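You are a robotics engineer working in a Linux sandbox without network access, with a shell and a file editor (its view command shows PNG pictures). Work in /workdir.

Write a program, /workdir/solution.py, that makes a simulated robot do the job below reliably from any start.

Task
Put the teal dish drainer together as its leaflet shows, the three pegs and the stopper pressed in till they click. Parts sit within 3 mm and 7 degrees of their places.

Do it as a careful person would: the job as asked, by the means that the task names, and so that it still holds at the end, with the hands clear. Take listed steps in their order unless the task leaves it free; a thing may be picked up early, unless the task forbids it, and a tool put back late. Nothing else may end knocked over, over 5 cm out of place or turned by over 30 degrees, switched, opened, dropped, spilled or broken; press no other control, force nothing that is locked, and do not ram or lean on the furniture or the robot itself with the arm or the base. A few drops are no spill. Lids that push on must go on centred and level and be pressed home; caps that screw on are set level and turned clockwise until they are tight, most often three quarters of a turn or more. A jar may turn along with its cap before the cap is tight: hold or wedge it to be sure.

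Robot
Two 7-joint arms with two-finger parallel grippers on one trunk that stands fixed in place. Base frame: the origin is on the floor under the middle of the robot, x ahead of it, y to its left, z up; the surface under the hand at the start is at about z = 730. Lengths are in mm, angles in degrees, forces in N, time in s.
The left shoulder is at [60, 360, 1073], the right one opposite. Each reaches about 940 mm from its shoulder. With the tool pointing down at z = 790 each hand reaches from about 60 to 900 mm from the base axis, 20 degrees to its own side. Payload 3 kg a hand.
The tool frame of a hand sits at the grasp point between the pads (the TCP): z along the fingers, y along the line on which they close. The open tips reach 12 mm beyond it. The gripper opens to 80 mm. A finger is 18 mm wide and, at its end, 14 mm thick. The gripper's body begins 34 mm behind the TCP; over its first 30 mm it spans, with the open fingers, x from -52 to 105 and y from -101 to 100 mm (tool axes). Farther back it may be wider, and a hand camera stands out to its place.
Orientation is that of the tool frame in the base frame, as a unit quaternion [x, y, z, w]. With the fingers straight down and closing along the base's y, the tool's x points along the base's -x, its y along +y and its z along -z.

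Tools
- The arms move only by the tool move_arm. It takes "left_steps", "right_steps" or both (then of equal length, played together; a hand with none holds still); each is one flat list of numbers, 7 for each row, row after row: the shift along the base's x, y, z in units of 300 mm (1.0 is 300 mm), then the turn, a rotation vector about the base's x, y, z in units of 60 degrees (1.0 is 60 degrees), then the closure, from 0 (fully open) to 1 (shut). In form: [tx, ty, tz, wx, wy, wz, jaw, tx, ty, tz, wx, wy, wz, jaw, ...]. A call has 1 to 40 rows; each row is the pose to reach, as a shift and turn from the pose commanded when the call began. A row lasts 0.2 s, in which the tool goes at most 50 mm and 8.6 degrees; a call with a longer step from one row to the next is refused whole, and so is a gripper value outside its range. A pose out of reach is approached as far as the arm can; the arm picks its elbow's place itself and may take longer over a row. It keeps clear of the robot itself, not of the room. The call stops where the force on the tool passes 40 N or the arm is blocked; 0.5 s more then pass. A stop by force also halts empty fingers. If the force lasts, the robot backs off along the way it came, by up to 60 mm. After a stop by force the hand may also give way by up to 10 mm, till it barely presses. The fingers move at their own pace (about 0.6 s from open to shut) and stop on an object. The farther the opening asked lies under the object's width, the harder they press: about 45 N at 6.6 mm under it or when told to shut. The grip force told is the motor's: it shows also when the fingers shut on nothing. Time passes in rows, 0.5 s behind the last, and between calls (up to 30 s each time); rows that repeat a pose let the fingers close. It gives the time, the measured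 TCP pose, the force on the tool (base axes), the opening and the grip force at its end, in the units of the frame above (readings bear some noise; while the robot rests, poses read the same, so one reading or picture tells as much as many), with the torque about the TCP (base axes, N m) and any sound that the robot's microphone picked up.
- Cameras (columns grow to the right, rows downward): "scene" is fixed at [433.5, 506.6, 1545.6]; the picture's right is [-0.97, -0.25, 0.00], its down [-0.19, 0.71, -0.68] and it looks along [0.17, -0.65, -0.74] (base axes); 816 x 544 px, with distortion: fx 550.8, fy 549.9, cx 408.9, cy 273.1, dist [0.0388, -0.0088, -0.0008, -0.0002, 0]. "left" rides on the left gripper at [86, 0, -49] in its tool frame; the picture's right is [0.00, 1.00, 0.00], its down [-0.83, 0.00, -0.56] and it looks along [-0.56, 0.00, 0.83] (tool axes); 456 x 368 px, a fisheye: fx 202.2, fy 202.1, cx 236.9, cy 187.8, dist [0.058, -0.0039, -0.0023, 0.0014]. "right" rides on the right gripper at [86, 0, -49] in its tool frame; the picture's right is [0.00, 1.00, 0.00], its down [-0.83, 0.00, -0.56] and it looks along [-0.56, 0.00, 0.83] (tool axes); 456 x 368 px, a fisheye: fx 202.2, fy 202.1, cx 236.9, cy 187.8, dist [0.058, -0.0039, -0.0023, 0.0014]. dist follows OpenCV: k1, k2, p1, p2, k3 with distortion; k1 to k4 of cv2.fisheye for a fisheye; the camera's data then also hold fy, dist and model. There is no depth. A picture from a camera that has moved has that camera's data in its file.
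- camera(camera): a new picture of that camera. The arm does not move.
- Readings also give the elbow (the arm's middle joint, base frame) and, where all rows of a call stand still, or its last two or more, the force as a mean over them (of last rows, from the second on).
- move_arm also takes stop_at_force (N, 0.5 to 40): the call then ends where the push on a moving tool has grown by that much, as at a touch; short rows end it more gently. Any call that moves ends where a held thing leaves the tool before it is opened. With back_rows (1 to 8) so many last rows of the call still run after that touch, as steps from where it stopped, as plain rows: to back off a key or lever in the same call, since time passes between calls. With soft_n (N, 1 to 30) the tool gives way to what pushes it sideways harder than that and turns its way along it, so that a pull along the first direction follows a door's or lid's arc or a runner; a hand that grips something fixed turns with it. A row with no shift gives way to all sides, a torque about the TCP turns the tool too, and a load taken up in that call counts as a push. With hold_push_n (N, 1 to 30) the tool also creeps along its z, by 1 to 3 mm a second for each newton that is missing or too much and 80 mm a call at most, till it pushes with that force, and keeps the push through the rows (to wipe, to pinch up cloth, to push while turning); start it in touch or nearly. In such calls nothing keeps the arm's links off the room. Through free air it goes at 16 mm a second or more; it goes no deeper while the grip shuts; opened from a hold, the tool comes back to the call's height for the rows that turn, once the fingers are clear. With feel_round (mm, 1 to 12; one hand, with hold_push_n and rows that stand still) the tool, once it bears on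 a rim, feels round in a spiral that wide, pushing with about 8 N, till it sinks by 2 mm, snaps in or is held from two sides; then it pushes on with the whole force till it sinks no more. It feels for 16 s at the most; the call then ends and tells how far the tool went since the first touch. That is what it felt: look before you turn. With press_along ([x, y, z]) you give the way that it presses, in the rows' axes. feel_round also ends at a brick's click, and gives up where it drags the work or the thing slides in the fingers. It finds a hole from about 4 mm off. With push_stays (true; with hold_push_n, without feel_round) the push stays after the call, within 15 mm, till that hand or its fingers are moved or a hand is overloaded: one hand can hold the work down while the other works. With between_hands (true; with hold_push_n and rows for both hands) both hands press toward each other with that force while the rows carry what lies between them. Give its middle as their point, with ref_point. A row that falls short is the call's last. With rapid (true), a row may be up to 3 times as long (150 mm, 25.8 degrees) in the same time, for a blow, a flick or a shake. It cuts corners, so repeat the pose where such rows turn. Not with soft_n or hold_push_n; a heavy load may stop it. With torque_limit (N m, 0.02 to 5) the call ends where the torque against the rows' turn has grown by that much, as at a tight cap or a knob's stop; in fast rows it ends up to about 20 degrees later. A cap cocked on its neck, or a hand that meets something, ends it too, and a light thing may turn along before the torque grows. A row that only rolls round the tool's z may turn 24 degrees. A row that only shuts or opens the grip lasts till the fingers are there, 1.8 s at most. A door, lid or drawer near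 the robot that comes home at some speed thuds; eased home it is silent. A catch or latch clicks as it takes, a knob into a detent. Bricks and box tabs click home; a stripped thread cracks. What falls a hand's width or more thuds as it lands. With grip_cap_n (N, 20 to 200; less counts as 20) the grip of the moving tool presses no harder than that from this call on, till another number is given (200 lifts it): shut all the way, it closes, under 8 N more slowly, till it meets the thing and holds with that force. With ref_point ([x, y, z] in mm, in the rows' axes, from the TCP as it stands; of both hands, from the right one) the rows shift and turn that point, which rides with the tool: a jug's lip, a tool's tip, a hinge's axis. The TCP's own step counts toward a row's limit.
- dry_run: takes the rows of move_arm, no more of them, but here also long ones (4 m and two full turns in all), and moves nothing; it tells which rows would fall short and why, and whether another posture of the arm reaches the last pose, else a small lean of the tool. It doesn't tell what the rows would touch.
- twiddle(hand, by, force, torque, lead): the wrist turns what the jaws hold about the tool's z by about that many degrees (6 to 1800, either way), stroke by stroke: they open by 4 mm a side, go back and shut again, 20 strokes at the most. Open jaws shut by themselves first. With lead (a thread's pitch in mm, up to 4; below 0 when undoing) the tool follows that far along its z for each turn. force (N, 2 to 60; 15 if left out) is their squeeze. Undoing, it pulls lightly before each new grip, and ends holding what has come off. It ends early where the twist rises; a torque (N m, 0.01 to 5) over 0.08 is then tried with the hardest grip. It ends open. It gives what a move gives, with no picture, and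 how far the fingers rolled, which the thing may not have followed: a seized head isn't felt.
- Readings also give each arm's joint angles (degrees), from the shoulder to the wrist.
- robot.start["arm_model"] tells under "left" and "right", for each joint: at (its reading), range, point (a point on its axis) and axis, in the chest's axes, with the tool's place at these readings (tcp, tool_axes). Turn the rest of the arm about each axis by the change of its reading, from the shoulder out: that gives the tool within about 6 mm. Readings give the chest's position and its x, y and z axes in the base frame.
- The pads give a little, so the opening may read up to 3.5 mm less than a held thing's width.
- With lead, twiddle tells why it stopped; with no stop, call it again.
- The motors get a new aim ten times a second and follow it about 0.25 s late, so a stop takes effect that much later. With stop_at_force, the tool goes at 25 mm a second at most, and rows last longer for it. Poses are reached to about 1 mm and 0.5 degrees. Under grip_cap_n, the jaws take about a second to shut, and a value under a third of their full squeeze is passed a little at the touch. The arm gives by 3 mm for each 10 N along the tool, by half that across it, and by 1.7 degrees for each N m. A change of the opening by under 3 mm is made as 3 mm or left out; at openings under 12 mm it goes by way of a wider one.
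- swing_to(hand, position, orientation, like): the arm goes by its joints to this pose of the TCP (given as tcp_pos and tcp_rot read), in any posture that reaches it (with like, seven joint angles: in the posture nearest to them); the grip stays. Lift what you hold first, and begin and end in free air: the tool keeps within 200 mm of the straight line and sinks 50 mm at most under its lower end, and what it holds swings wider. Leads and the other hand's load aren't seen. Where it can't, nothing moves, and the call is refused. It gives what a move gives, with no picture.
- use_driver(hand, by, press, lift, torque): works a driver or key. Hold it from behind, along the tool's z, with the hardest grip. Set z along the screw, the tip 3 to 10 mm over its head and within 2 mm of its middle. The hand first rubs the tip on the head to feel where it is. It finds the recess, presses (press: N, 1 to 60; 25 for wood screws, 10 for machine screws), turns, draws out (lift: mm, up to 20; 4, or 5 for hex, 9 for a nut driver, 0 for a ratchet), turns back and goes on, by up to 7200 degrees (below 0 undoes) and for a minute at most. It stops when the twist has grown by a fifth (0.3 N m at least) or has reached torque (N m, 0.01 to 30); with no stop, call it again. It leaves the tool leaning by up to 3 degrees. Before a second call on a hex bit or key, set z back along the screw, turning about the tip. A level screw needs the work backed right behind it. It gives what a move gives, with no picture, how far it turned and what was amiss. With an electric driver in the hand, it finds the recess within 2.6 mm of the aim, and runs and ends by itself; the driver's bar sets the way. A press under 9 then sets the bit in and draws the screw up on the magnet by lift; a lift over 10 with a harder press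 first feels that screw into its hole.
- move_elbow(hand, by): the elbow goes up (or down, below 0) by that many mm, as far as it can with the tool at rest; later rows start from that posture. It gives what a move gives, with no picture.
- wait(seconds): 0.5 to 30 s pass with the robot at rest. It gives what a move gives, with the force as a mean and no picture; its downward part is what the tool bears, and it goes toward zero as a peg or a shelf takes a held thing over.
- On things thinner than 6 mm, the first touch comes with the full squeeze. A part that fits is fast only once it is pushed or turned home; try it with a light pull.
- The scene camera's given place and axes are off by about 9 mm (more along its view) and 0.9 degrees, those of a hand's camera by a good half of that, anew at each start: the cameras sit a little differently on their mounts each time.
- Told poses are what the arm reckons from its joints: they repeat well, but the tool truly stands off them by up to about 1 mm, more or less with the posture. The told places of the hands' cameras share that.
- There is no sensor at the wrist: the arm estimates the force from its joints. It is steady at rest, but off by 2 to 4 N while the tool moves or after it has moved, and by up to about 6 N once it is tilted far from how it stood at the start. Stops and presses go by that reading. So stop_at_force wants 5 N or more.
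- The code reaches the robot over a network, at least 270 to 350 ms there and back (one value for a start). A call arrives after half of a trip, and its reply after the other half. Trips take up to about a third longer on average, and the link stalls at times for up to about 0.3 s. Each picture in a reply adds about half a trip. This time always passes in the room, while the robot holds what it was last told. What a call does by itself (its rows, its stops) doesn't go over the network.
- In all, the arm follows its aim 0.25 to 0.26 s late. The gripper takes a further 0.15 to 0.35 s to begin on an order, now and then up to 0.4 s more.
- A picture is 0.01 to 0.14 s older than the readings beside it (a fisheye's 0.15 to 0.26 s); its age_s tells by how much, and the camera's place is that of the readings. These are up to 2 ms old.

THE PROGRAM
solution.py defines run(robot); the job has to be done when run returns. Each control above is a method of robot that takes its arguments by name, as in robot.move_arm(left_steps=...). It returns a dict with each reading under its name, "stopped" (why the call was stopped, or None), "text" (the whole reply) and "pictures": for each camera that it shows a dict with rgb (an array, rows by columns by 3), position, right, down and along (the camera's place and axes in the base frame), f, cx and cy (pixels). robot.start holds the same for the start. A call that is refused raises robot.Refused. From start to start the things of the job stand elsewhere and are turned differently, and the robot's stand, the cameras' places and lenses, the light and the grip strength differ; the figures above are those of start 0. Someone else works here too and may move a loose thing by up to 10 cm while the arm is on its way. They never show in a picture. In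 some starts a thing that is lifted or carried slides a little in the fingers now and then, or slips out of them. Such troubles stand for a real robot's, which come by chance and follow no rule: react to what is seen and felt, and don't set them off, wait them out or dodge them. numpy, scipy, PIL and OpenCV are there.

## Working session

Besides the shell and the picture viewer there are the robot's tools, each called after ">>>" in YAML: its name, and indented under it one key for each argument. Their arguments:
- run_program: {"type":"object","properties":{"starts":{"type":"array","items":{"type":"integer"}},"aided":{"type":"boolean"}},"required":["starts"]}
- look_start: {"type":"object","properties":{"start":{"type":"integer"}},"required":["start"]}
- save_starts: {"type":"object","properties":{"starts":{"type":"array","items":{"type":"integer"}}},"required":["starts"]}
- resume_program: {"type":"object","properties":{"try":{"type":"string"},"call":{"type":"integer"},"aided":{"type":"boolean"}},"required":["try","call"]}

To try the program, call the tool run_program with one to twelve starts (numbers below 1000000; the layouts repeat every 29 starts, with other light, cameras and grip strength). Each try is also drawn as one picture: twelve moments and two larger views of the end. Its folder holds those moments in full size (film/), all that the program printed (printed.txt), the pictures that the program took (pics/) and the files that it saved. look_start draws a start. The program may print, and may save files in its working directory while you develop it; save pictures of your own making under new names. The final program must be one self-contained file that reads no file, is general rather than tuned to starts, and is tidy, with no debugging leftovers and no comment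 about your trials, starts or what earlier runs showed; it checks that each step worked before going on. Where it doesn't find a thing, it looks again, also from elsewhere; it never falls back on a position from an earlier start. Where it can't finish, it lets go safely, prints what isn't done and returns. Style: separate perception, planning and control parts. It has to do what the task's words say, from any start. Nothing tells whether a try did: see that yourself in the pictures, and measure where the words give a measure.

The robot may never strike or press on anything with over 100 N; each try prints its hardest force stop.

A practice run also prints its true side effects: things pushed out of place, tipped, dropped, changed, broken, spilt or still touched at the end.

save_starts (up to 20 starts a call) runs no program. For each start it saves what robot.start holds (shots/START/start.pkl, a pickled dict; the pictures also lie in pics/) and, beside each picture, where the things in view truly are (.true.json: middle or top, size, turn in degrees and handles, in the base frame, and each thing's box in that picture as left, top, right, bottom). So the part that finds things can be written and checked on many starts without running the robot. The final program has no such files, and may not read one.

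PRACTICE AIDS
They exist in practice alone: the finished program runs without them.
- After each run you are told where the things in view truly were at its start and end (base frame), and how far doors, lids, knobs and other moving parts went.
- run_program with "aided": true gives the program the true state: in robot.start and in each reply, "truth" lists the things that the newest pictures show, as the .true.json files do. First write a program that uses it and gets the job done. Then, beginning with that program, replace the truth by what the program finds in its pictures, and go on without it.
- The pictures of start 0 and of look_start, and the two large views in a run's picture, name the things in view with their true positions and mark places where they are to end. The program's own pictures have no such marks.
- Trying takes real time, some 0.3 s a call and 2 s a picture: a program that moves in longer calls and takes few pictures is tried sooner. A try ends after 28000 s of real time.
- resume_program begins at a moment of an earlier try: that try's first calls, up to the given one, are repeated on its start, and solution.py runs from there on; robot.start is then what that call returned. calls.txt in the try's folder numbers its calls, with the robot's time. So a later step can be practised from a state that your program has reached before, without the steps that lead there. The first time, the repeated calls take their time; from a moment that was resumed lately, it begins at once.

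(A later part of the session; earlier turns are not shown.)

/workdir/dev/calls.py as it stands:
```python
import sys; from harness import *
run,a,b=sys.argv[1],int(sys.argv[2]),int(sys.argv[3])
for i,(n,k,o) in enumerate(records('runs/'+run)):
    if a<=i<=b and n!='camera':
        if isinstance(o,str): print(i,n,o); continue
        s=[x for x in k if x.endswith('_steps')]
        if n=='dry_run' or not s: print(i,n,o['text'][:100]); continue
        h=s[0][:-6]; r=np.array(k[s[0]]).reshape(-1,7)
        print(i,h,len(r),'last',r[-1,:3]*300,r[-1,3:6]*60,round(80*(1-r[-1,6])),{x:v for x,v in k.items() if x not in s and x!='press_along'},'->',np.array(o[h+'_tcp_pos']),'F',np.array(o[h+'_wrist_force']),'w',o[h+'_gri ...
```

View /workdir/v/pm.png

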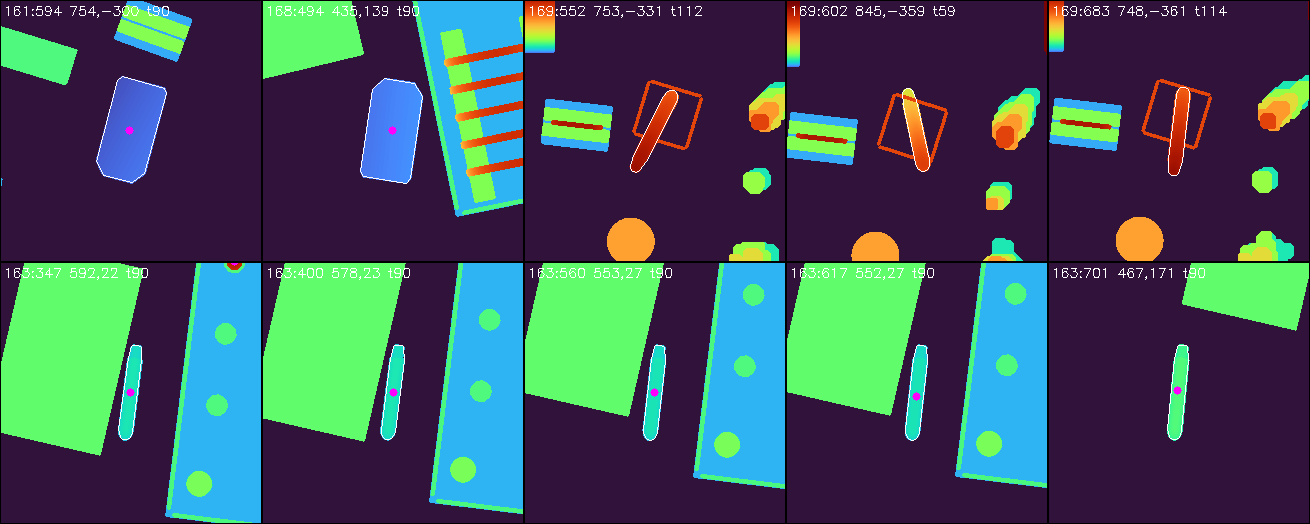

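```bash
cd /workdir; export OMP_NUM_THREADS=1; ./py dev/calls.py 024_start163 350 357 | cut -c1-220; ./py dev/calls.py 024_start163 511 514| cut -c1-220; ./py dev/calls.py 024_start163 571 575| cut -c1-220; cat dev/tr.py; ./py dev/tr.py 024_start163 "glass peg" 340 360;  ./py dev/tr.py 024_start163 "glass peg" 830 880 | tail -8; grep -E "NOTE|RESC|RELOC|DRAG|PRINT|track" runs/024_start167/dbg.txt | awk '$1>214&&$1<330' | cut -c1-140;  ./py dev/tr.py 024_start167 "plate divider" 250 270
```

```text
350 left 7 last [  0.3  -0.5 -27.5] [-0.2 -0.  -0.1] 56 {'stop_at_force': 7.0} -> [544.2  20.5 766.3] F [ 0.9 -1.2  1.1] w 56.0  
351 left 9 last [ -0.2  -0.3 -14.6] [-0.2 -0.  -0.1] 56 {'stop_at_force': 5} -> [544.2  19.7 757.7] F [ 2.4 -2.1  1.7] w 56.0  stopped in row 8 (left hand): the force on the tool changed 
352 left 8 last [0. 0. 0.] [0. 0. 0.] 56 {'hold_push_n': 8} -> [544.3  19.3 757.5] F [ 1.6 -1.   7.4] w 56.2  
353 left 11 last [-60.    8.8  -0.8] [0.2 0.  0.3] 56 {'hold_push_n': 8} -> [486.5  28.5 756.7] F [ 5.4 -3.8  8.6] w 56.8  
354 left 6 last [ 0.  0. 50.] [0. 0. 0.] 56 {} -> [483.6  28.8 802.6] F [-0.2 -1.5 -0.3] w 56.0  
355 left 2 last [ 2.9 -0.3  4.1] [-0.1 -0.7 -0.1] 56 {} -> [487.1  28.1 806.6] F [ 1.4 -0.7  1. ] w 56.0  
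357 left 20 last [-37.1 401.9 243.4] [ 5.4  5.8 97.3] 56 {} -> [ 449.1  430.6 1050.5] F [ 1.3 -2.6  0.6] w 56.0  
511 left 9 last [  0.5  -0.5 -14.8] [ 0.2  0.4 -0.1] 56 {'stop_at_force': 5} -> [506.6  22.3 757.8] F [ 1.7 -0.1  0.4] w 56.0  stopped in row 7 (left hand): the force on the tool changed 
512 left 8 last [0. 0. 0.] [0. 0. 0.] 56 {'hold_push_n': 8} -> [506.7  22.3 757.6] F [ 1.2 -0.7  8.3] w 55.8  
513 left 5 last [-20.8   4.   -0.9] [-0.4  0.2  0.1] 56 {'hold_push_n': 8} -> [501.2  25.4 757.5] F [-0.1 -1.2  2.2] w 56.0  stopped in row 3 (left hand): the force on the tool passed i
514 left 6 last [ 0.  0. 50.] [0. 0. 0.] 56 {} -> [500.8  25.1 807.4] F [ 0.6 -0.1 -0.4] w 56.0  
571 right 16 last [  0.1   0.2 -74.4] [ 0.2 -0.4  0. ] 20 {'stop_at_force': 7.0} -> [466.7  35.5 794.5] F [ 1.6 -2.   0.3] w 20.2  
573 right 7 last [  2.8  -0.  -28.8] [-0.3  0.4 -0.1] 20 {'stop_at_force': 7.0} -> [469.4  35.2 765.4] F [ 2.6 -1.5  0.2] w 20.2  
574 right 6 last [  0.1   0.3 -21.4] [ 0.1 -0.2 -0.1] 20 {'stop_at_force': 7.0} -> [469.1  35.5 758.8] F [ 1.8 -1.5  0.7] w 20.2  stopped in row 3 (right hand): the force on the tool changed
575 right 19 last [ -19.1 -465.5  291.2] [ 0.7 30.3  6.3] 20 {} -> [ 449.3 -430.3 1050. ] F [ 0.5 -2.3  2. ] w 20.2  
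import sys; from harness import *
import glob
run,name,a,b=sys.argv[1],sys.argv[2],int(sys.argv[3]),int(sys.argv[4]); last=None
for i,(n,k,o) in enumerate(records(glob.glob('runs/'+run+'*')[0])):
    if a<=i<=b and not isinstance(o,str) and o.get('truth') and n in('camera','start'):
        t=[(x['centre'],x['yaw'],x['tilt']) for x in o['truth'] if name in x['name']]
        if t and t!=last: print(i,k.get('camera'),t); last=t
341 right [([545.0, 28.0, 737.0], -97.0, 90), ([676.0, -76.0, 785.0], -66.0, 0), ([827.0, -283.0, 783.0], -60.0, 0)]
356 left [([531.0, 29.0, 737.0], -97.0, 90), ([676.0, -76.0, 785.0], -66.0, 0), ([827.0, -283.0, 783.0], -60.0, 0)]
830 right [([420.0, 175.0, 737.0], -95.0, 90), ([676.0, -76.0, 785.0], -66.0, 0), ([827.0, -283.0, 783.0], -60.0, 0)]
851 left [([520.0, 31.0, 1034.0], -20.0, 134), ([676.0, -76.0, 785.0], -66.0, 0), ([827.0, -283.0, 783.0], -60.0, 0)]
865 left [([606.0, -67.0, 807.0], 41.0, 179), ([676.0, -76.0, 785.0], -66.0, 0), ([827.0, -283.0, 783.0], -60.0, 0)]
871 left [([604.0, -67.0, 807.0], 41.0, 180), ([676.0, -76.0, 785.0], -66.0, 0), ([827.0, -283.0, 783.0], -60.0, 0)]
877 left [([605.0, -68.0, 808.0], 41.0, 180), ([676.0, -76.0, 785.0], -66.0, 0), ([827.0, -283.0, 783.0], -60.0, 0)]
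 256   618s NOTE find divider [0.75, 0.73, 0.72] [652.6  25.9 757.9] [90.2  0.1  0.1]
 257   618s plan ('DRAG', 'left', (1.4), 56.0, array([653., -76.])) [-0.   7.5 43.8] [  5.5   5.5 -89.9]
 260   656s track divider 0.81 [ 0.8 -0.8  0. ] [ 0.   0.  -0.2]
 267   670s track divider 0.28 [12.3  1.5  0. ] [ 0. -0. -2.]
 267   670s track divider 0.29 [12.2  1.5  0. ] [ 0. -0. -2.]
 267   670s PRINT Looking again, as the divider did not follow the fingers.
 310   764s NOTE find divider [0.75, 0.75, 0.74] [652.2 -30.7 767.3] [103.4   0.7  -0.4]
 312   764s plan ('RESCUE', 'left', (7.2), 28) [-40.    3.5   4.1] [-68.1 -68.1 -70. ]
 315   803s track divider 0.76 [ 0.6 -0.6  0. ] [0.  0.  0.1]
 326   824s NOTE meet 0.79 [0.1 0.7 0.3] [-0.7  0.1 -0.7]
250 right [([455.0, 208.0, 778.0], -77.0, 0), ([494.0, 217.0, 778.0], -77.0, 0), ([653.0, -16.0, 758.0], 0.0, 90), ([653.0, 46.0, 782.0], -176.0, 0), ([652.0, 74.0, 782.0], 3.0, 0)]
267 left [([455.0, 208.0, 778.0], -77.0, 0), ([494.0, 217.0, 778.0], -77.0, 0), ([653.0, -72.0, 758.0], 0.0, 103), ([653.0, 45.0, 782.0], -177.0, 0), ([652.0, 73.0, 782.0], 3.0, 0)]
```

```bash
cd /workdir && wc -l src/*.py && cat dev/drops.txt
```

```text
   285 src/a_head.py
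   216 src/b_models.py
   229 src/c_vision.py
   481 src/d_world.py
   543 src/e_plan.py
   116 src/f_rig.py
   452 src/g_job.py
  2322 total
{150:{('stopper',1):0.0,('peg',1):0.0},
154:{('stopper',1):1.0,('divider',2):0.0},
161:{('rail',1):0.0,('partition',1):0.0},
163:{('peg',2):1.0,('cutlery cup',1):0.5},
167:{('divider',3):1.0,('brush pot',1):1.0},
168:{('stopper',1):0.5,('partition',1):1.0},
169:{('rail',2):1.0,('peg',3):0.0},
171:{('divider',1):0.0,('cutlery cup',1):0.0},
172:{('stopper',1):0.0,('brush pot',1):0.5}}
```

```bash
cd /workdir && cat src/a_head.py src/b_models.py
```

```text
"""Assembles the teal dish drainer in the order of its leaflet.

The file has five parts: geometry, the models of the kit and the hand, perception (pictures to poses),
planning (poses to grasps and routes), and control (moves, and the job itself).
Lengths are in mm and poses are 4 x 4 matrices in the robot's base frame, unless a name says otherwise.
"""
import copy
import heapq
import itertools
from dataclasses import dataclass
from functools import cache, cached_property

import cv2
import numpy as np
from scipy import fft, ndimage
from scipy.spatial import ConvexHull
from scipy.spatial.transform import Rotation


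# ======================================================================================================
# Geometry
# ======================================================================================================

UP = np.array([0.0, 0.0, 1.0])


def unit(vectors):
    vectors = np.asarray(vectors, float)
    return vectors / (np.linalg.norm(vectors, axis=-1, keepdims=True) + 1e-12)


def frame(position=(0, 0, 0), axes=np.eye(3)):
    pose = np.eye(4)
    pose[:3, :3], pose[:3, 3] = axes, position
    return pose


def shift(x=0.0, y=0.0, z=0.0):
    return frame((x, y, z))


def turn(axis, degrees):
    """A turn about 'x', 'y', 'z' or a given direction."""
    axis = np.eye(3)["xyz".index(axis)] if isinstance(axis, str) else unit(axis)
    return frame(axes=cv2.Rodrigues(axis * np.radians(degrees))[0])


def level(x, y, z, yaw=0.0):
    return shift(x, y, z) @ turn("z", yaw)


def nudge(delta):
    """The pose for a small change: a shift, then a rotation vector in radians."""
    return frame(delta[:3], cv2.Rodrigues(np.array(delta[3:], float))[0])


def inverse(pose):
    return frame(-pose[:3, :3].T @ pose[:3, 3], pose[:3, :3].T)


def carry(pose, points):
    return np.asarray(points, float) @ pose[:3, :3].T + pose[:3, 3]


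def yaw_of(pose):
    return np.degrees(np.arctan2(pose[1, 0], pose[0, 0]))


def tilt_of(pose):
    return np.degrees(np.arccos(np.clip(pose[2, 2], -1, 1)))


def level_under(pose, z):
    return level(pose[0, 3], pose[1, 3], z, yaw_of(pose))


def raised(pose, by):
    return shift(z=by) @ pose


def at_height(pose, z):
    return raised(pose, z - pose[2, 3])


def wrap(degrees, period=360):
    return (degrees + period / 2) % period - period / 2


def rotation_between(start, goal):
    """The rotation vector, in degrees about the base's axes, that turns one pose into the other."""
    return Rotation.from_matrix(goal[:3, :3] @ start[:3, :3].T).as_rotvec(degrees=True)


def gap(a, b):
    return float(np.linalg.norm(a[:3, 3] - b[:3, 3]))


def grid(*axes):
    return np.stack(np.meshgrid(*axes, indexing="ij"), -1).reshape(-1, len(axes))


def box(xs, ys, zs):
    return grid(xs, ys, zs).astype(float)


def ring(radius, z, centre=(0, 0), count=32):
    angles = np.arange(count) * 2 * np.pi / count
    return np.column_stack([centre[0] + radius * np.cos(angles), centre[1] + radius * np.sin(angles),
                            np.full(count, float(z))])


def lathe(profile, centre=(0, 0), count=32):
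    """Corners of a solid of revolution, from (radius, z) pairs."""
    return np.vstack([ring(radius, z, centre, count) for radius, z in profile])


def rounded_rectangle(half_x, half_y, radius, z):
    angles = np.radians(np.arange(0, 360, 90)[:, None] + np.linspace(0, 90, 5)).ravel()
    signs = np.repeat([[1, 1], [-1, 1], [-1, -1], [1, -1]], 5, axis=0)
    xy = signs * [half_x - radius, half_y - radius] + radius * np.column_stack([np.cos(angles), np.sin(angles)])
    return np.column_stack([xy, np.full(len(xy), float(z))])


def plate(half_outline, thickness):
    """Corners of an upright plate, from the (x, z) outline of its right half."""
    return np.array([(side * x, face * thickness / 2, z)
                     for x, z in half_outline for side in (-1, 1) for face in (-1, 1)])


def along_line(corners, spacing):
    """Evenly spread points on a polyline, with the index of the stretch that each lies on."""
    ends = np.concatenate([[0], np.cumsum(np.linalg.norm(np.diff(corners, axis=0), axis=1))])
    count = max(1, round(ends[-1] / spacing))
    at = (np.arange(count) + 0.5) * ends[-1] / count
    points = np.column_stack([np.interp(at, ends, corners[:, k]) for k in range(3)])
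    return points, np.searchsorted(ends, at) - 1


class Solid:
    """A convex solid."""

    def __init__(self, corners):
        self.hull = ConvexHull(corners)
        self.corners = self.hull.points[self.hull.vertices]
        self.planes = np.unique(self.hull.equations.round(5), axis=0)
        self.middle = (self.corners.min(0) + self.corners.max(0)) / 2
        self.radius = np.linalg.norm(self.corners - self.middle, axis=1).max()

    def at(self, pose):
        moved = copy.copy(self)
        moved.corners, moved.middle = carry(pose, self.corners), carry(pose, self.middle)
        moved.planes = self.planes @ inverse(pose)
        return moved

    def span(self, places):
        """The heights of its underside and its top over each (x, y); the first is the greater beside it."""
        rise = self.planes[:, 2] + 1e-7
        heights = -(places @ self.planes[:, :2].T + self.planes[:, 3]) / rise
        return heights[:, rise < 0].max(1), heights[:, rise > 0].min(1)

    def edges(self):
        """Each edge as its two ends and the normals of the faces that meet there."""
        normals = self.hull.equations[:, :3]
        for face, (corners, neighbours) in enumerate(zip(self.hull.simplices, self.hull.neighbors)):
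            for k, other in enumerate(neighbours):
                if other > face and normals[face] @ normals[other] < 0.99999:
                    start, end = self.hull.points[np.delete(corners, k)]
                    yield start, end, normals[face], normals[other]

    def skin(self, spacing):
        """Points all over the surface."""
        points = [self.corners]
        for a, b, c in self.hull.points[self.hull.simplices]:
            count = int(np.linalg.norm([b - a, c - a, c - b], axis=1).max() / spacing * 2) + 2
            share = grid(*[np.linspace(0, 1, count)] * 2)
            points.append(a + share[share.sum(1) < 1.001] @ np.array([b - a, c - a]))
        points = np.vstack(points)
        points = points[np.argsort(-np.abs(points - self.middle).sum(1))]
        return points[np.unique(np.round(points / spacing), axis=0, return_index=True)[1]]

    def hides(self, eye, points, grow):
        """Which of the points lie in or behind the solid, grown by a margin, as seen from the eye."""
        rays = points - eye
        nearest = np.clip(rays @ (self.middle - eye) / (rays * rays).sum(1), 0, 1)
        close = np.linalg.norm(eye + nearest[:, None] * rays - self.middle, axis=1) < self.radius + 2 * abs(grow)
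        outside = self.planes[:, :3] @ eye + self.planes[:, 3] - grow
        close &= outside.max() > 0
        if close.any():
            rate = rays[close] @ self.planes[:, :3].T + 1e-9
            share = -outside / rate
            close[close] = np.where(rate < 0, share, 0).max(1) < np.where(rate > 0, share, 1).min(1).clip(max=1)
        return close


class Shape:
    """A rigid thing as convex solids, with samples of the edges that a camera can pick out.

    A sample is a row of point, tangent, the normals of the two faces that meet there, and a flag
    for creases; an edge that is no crease shows only where it forms the outline.
    """

    def __init__(self, spacing=4.0):
        self.spacing = spacing
        self.solids = []
        self.samples = np.zeros((0, 13))

    def solid(self, corners, edges=True):
        self.solids.append(Solid(corners))
        return self.contour(corners) if edges else self

    def contour(self, corners):
        """The edges of a convex solid, without its bulk."""
        owed = 0.0
        for start, end, first, second in Solid(corners).edges():
            crease = first @ second < 0.8
            length = np.linalg.norm(end - start)
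            if crease and length < self.spacing:
                owed += length
                if owed < self.spacing:
                    continue
                owed -= self.spacing
            self._add(along_line(np.array([start, end]), self.spacing)[0], unit(end - start), first, second, crease)
        return self

    def mark(self, corners, wall=0, spacing=None, closed=True):
        """A level edge, counterclockwise. It shows from above (wall 0), or only where the wall that
        belongs to it is seen: one that faces outward (1) or inward (-1)."""
        corners = np.vstack([corners, corners[:1]]) if closed else np.array(corners, float)
        points, stretch = along_line(corners, spacing or self.spacing)
        tangents = unit(np.diff(corners, axis=0))[stretch]
        facing = unit(wall * np.cross(tangents, UP) - 0.08 * UP) if wall else UP
        self._add(points, tangents, facing, facing, True)
        return self

    def rounded(self):
        """Lets none of its edges so far count as a crease."""
        self.samples[:, 12] = 0
        return self

    def join(self, other, pose):
        directions = (other.samples[:, 3:12].reshape(-1, 3) @ pose[:3, :3].T).reshape(-1, 9)
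        moved = np.column_stack([carry(pose, other.samples[:, :3]), directions, other.samples[:, 12]])
        self.samples = np.vstack([self.samples, moved])
        self.solids += [solid.at(pose) for solid in other.solids]
        return self

    def at(self, pose):
        return Shape().join(self, pose)

    def _add(self, points, tangents, first, second, crease):
        columns = [np.broadcast_to(column, points.shape) for column in (points, tangents, first, second)]
        self.samples = np.vstack([self.samples, np.column_stack(columns + [np.full(len(points), crease)])])

    @cached_property
    def corners(self):
        return np.vstack([solid.corners for solid in self.solids])

    @cached_property
    def skin(self):
        return np.vstack([solid.skin(5.0) for solid in self.solids])

    def section(self, places, z):
        """Which of the (x, y) lie inside it at this height."""
        spans = [solid.span(places) for solid in self.solids]
        return np.any([(low <= z) & (z <= high) for low, high in spans], axis=0)

    def touches(self, points, margin):
        return any((points @ solid.planes[:, :3].T + solid.planes[:, 3]).max(1).min() < margin for solid in self.solids)

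    def hides(self, eye, points, grow):
        hidden = np.zeros(len(points), bool)
        for solid in self.solids:
            hidden |= solid.hides(eye, points, grow)
        return hidden

    def shown(self, eye):
        """The edge samples that can be seen from the eye."""
        sight = unit(eye - self.samples[:, :3])
        first, second = (sight * self.samples[:, 6:9]).sum(1), (sight * self.samples[:, 9:12]).sum(1)
        outline = (first > 0) != (second > 0)
        samples = self.samples[outline | ((self.samples[:, 12] > 0) & (np.minimum(first, second) > 0.06))]
        lifted = samples[:, :3] + 0.4 * unit(samples[:, 6:9] + samples[:, 9:12])
        return samples[~self.hides(eye, lifted, -0.1)]


# ======================================================================================================
# Models of the kit and the hand. A part's frame lies in the middle of its underside, z up.
# ======================================================================================================

FLOOR = 7.5
RAIL_HEIGHT = 18.0
RAIL_HOLES = (-76, -56, -28, 0, 28, 56, 76)
RAIL_PLACES = ((-52, 72), (-52, -8))
SOCKETS = ((-112, -66), (-40, -66), (32, -66))
SOCKET_TOP = 20.7
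DRAIN, DRAIN_TOP = (112, -74), 12.9
POT_PLACE, CUP_PLACE, FENCE_TOP = (100, -18), (100, 58), 14.4
PINS = tuple((x + end, y) for x, y in RAIL_PLACES for end in (RAIL_HOLES[0], RAIL_HOLES[-1]))


def base_outline():
    return Shape(8).mark(rounded_rectangle(147.7, 102.8, 13.3, 20.1), wall=-1)


def base_shape():
    shape = base_outline().solid(box((-148, 148), (-103, 103), (0, FLOOR - 0.5)), edges=False)
    for side in (-1, 1):
        shape.solid(box((side * 145, side * 147.5), (-96, 96), (0, 19.7)), edges=False)
        shape.solid(box((-141, 141), (side * 100, side * 102.5), (0, 19.7)), edges=False)
    for centre, bore, radius, top in [(at, 5.5, 10.7, SOCKET_TOP) for at in SOCKETS] + [(DRAIN, 8.6, 13.1, DRAIN_TOP)]:
        shape.solid(lathe([(radius - 0.6, FLOOR), (radius - 0.6, top - 0.5)], centre, 12), edges=False)
        shape.mark(ring(bore, top, centre), wall=-1 if centre == DRAIN else 0, spacing=2.2)
        shape.mark(ring(radius, top, centre), wall=1, spacing=3).mark(ring(radius, FLOOR, centre), wall=1, spacing=3)
    for z in (FLOOR, FENCE_TOP):
        shape.mark(ring(24.1, z, POT_PLACE), wall=-1, spacing=5).mark(ring(26.5, z, POT_PLACE), wall=1, spacing=5)
    for half, wall in ((30.1, -1), (32.8, 1)):
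        for side in (-1, 1):
            fence = side * np.array([(13, -half), (half, -half), (half, half), (13, half)]) + CUP_PLACE
            shape.mark(np.column_stack([fence, np.full(4, FLOOR)]), wall=wall, spacing=5, closed=False)
    for pin in PINS:
        shape.solid(lathe([(2.2, FLOOR), (2.2, 17)], pin, 8), edges=False)
        shape.mark(ring(2.7, FLOOR, pin), wall=1, spacing=1.7)
    return shape


def rail_shape():
    shape = Shape(6).solid(box((-86, 86), (-10, 10), (0, RAIL_HEIGHT)))
    for x in RAIL_HOLES:
        shape.mark(ring(3.4, RAIL_HEIGHT, (x, 0)), spacing=1.8)
    return shape


def divider_shape():
    arc = [(52 * np.cos(a), 35 + 48 * np.sin(a)) for a in np.linspace(0, np.pi / 2, 13)]
    shape = Shape(4).solid(plate([(52, 15)] + arc, 6))
    for x in (-40, 40):
        shape.solid(lathe([(2, 0), (3, 1.5), (3, 15)], (x, 0), 12))
    return shape


def peg_shape():
    dome = [(7 * np.cos(a), 85.3 + 9.7 * np.sin(a)) for a in np.radians([0, 25, 50, 75])]
    body, spigot = lathe([(6.2, 13), (7, 14)] + dome, count=24), lathe([(3.8, 0), (5, 1.5), (5, 13)], count=24)
    return Shape(3).solid(body).solid(spigot).rounded()


def stopper_shape():
    head, plug = lathe([(11, 7), (12, 8.2), (12, 16.8), (11, 18)]), lathe([(6.7, 0), (8, 1.3), (8, 7)])
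    return Shape(2).solid(head).solid(plug).rounded()


def pot_shape():
    return Shape(3).solid(lathe([(23, 0.6), (23, 60)], count=48)).mark(ring(20, 60), spacing=3)


def rib_shape():
    """The two pairs of ribs in the cup that guide the partition."""
    shape = Shape(4)
    for x, y in grid((-1, 1), (-1, 1)):
        shape.solid(box((x * 21.5, x * 26), (y * 2, y * 4.4), (3, 79)))
    return shape


def cup_shape():
    lip = [(27.5 + 1.4 * np.cos(a), 83.6 + 1.4 * np.sin(a)) for a in np.radians([0, 30, 60, 90])]
    rings = [rounded_rectangle(half, half, half - 24.2, z) for half, z in [(27.6, 0), (28.9, 1.3)] + lip]
    shape = Shape(4).contour(np.vstack(rings)).rounded()
    for quarter in range(4):
        shape.solid(carry(turn("z", 90 * quarter), box((26.7, 28.3), (-26, 26), (1, 84))), edges=False)
    return shape.mark(rounded_rectangle(26.2, 26.2, 3.5, 84.8), spacing=2)


def partition_shape():
    return Shape(3).solid(plate([(22, 0), (25, 5), (25, 88), (15, 100)], 3))


def block_shape(half_x, half_y, height):
    return Shape(6).solid(box((-half_x, half_x), (-half_y, half_y), (0, height)))


def slotted_block_shape():
    shape = block_shape(33, 22, 6)
    for side in (-1, 1):
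        shape.solid(box((-33, 33), (side * 2, side * 13.5), (6, 26)))
    return shape


def leaflet_shape():
    """The leaflet on its stand; its foot runs along x, and it leans back toward y."""
    return Shape(12).solid([(x, y, z) for x in (-210, 210) for y, z in ((0, 2.5), (140, 265), (188, 2.5))])


def leaflet_foot_shape():
    strip = Shape().solid(box((-210, 210), (0, 50), (0, 2.2)), edges=False)
    return strip.mark([(-210, 0, 2), (210, 0, 2)], closed=False)


def hand_solids(opening):
    """Corners, in the tool frame, of the two fingers' solids and of the rest of the hand."""
    fingers = []
    for side in (-1, 1):
        def across(near, far):
            return side * (opening / 2 + near), side * (opening / 2 + far)
        fingers.append(box((-9, 9), across(0, 14), (-7, 11.5)))
        fingers.append(np.vstack([box((-9, 9), across(7, 14), (-7,)),
                                  box((-10.5, 10.5), across(11, 25.5), (-21, -36))]))
    rest = [np.vstack([box((-19, 19), (-97, 97), (-34,)), box((-23, 23), (-101, 101), (-42,)),
                       box((-31, 31), (-101, 101), (-112,))]),
            box((-53, -20), (-17, 17), (-83, -44)),
            np.array([(x, y, -z) for x, z in ((100, 48), (115, 69), (94, 84), (74, 61)) for y in (-17, 17)]),
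            np.vstack([box((85,), (-6, 6), (-66, -79)), box((25,), (-6, 6), (-88, -101))]),
            lathe([(47, -104), (47, -260)], count=12),
            box((-40, 40), (-96, 96), (-162, -112))]
    return fingers, rest


@cache
def hand_shape(opening, own_view=False):
    """The hand; its own camera sees no more of it than the fingers and the palm."""
    fingers, rest = hand_solids(opening)
    shape = Shape()
    for corners in fingers + (rest[:1] if own_view else rest):
        shape.solid(corners, edges=False)
    return shape


@dataclass(frozen=True)
class Handling:
    """How a part is gripped across its y axis and set in."""
    width: float
    heights: tuple              # of the grasp point over its underside, the best first
    openings: tuple             # to take it with, the best first
    release: float              # by how much the fingers open to let it go
    entry: float                # how far it sinks from the first touch to its seat
    offsets: tuple = (0,)       # of the grasp point along its x axis
    clicks: bool = False


@dataclass(frozen=True, eq=False)
class Kind:
    """A kind of thing."""
    name: str
    shape: Shape
    period: float               # the turn after which it looks the same; 0 if it is round
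    cues: tuple = ()            # the picture layers and heights by which it is found on the table
    sure: float = 0.5           # the support from which it counts as found
    tint: str = None            # the picture layer in which it stands out
    handling: Handling = None
    pinches: tuple = ()         # where to take it if it has fallen over: x, z, the closing axis and the width
    riders: tuple = ()          # the parts that come standing in it, with their places
    count: int = 1

    @property
    def height(self):
        return self.shape.corners[:, 2].max()


STOPPER = Kind("stopper", stopper_shape(), 0, (("edges", 17), ("grey", 14)), 0.58, "grey",
               Handling(24, (21,), (44, 32), 4, 6.5, clicks=True),
               pinches=((0, 11, "x", 24), (0, 9, "z", 18)))
RAIL = Kind("rail", rail_shape(), 180, (("edges", RAIL_HEIGHT),), 0.6, count=2,
            handling=Handling(20, (15, 17.5), (38, 30, 25), 4, 11, offsets=(0, -20, 20, -40, 40, -60, 60)),
            pinches=((42, 9, "z", 18), (66, 9, "z", 18), (0, 9, "z", 18)))
DIVIDER = Kind("divider", divider_shape(), 180, tint="grey",
               handling=Handling(6, (72.5,), (24, 16), 7, 15),
               pinches=((40, 4, "x", 6), (0, 49, "z", 68), (40, 27, "y", 6), (0, 27, "y", 6)))
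PEG = Kind("peg", peg_shape(), 0, tint="grey",
           handling=Handling(14, (72, 80, 88), (34, 24), 8, 14, clicks=True),
           pinches=((0, 42, "x", 14), (0, 24, "x", 14), (0, 60, "x", 14), (0, 77, "x", 14)))
POT = Kind("brush pot", pot_shape(), 0, (("edges", 60),), 0.5, "grey",
           Handling(46, (44, 52, 60), (68, 56), 6, 7),
           pinches=((0, 14, "x", 46), (0, 45, "x", 46), (0, 30, "z", 60)))
CUP = Kind("cutlery cup", cup_shape(), 90, (("edges", 84.5),), 0.5, "grey",
           Handling(58, (68, 76, 84), (80, 68), 6, 7),
           pinches=((0, 30, "x", 58), (0, 14, "x", 58), (0, 65, "x", 58)))
PARTITION = Kind("partition", partition_shape(), 180, tint="orange",
                 handling=Handling(3, (80, 90), (24, 14), 10, 76),
                 pinches=((0, 40, "x", 50), (0, 18, "x", 50), (0, 72, "x", 50), (0, 18, "y", 3)))
DIVIDER_BLOCK = Kind("divider block", block_shape(58, 95, 22), 180, (("edges", 22), ("grey", 55)), 0.55,
                     riders=tuple((DIVIDER, shift(0, y, 7)) for y in range(-80, 81, 40)))
PEG_BLOCK = Kind("peg block", block_shape(62, 18, 20), 180, (("edges", 20), ("grey", 30), ("grey", 55)), 0.55,
                 riders=tuple((PEG, shift(x, 0, 6)) for x in (-45, 0, 45)))
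SLOTTED_BLOCK = Kind("slotted block", slotted_block_shape(), 180, (("edges", 26), ("orange", 40), ("orange", 80)), 0.48,
                     riders=((PARTITION, shift(0, 0, 6)),))
BASE = Kind("base", base_shape(), 360, (("teal", 5),), 0.55)
LEAFLET = Kind("leaflet", leaflet_shape(), 360, (("edges", 2), ("grey", 2)), 0.45)
LOOSE_KINDS = (CUP, POT, DIVIDER_BLOCK, SLOTTED_BLOCK, RAIL, PEG_BLOCK, STOPPER)
BASE_OUTLINE, RIBS = base_outline(), rib_shape()

# The leaflet's steps in their order: the part, what it goes into, and its seats there.
STEPS = (
    (STOPPER, BASE, [shift(*DRAIN, 6.5)]),
    (RAIL, BASE, [shift(*at, FLOOR) for at in RAIL_PLACES]),
    (DIVIDER, BASE, [level(*np.mean(RAIL_PLACES, 0) + (x, 0), FLOOR + 3, 90) for x in RAIL_HOLES[1:-1]]),
    (PEG, BASE, [shift(*at, SOCKET_TOP - 14) for at in SOCKETS]),
    (POT, BASE, [shift(*POT_PLACE, FLOOR)]),
    (CUP, BASE, [shift(*CUP_PLACE, FLOOR)]),
    (PARTITION, CUP, [shift(0, 0, 3)]),
)
```

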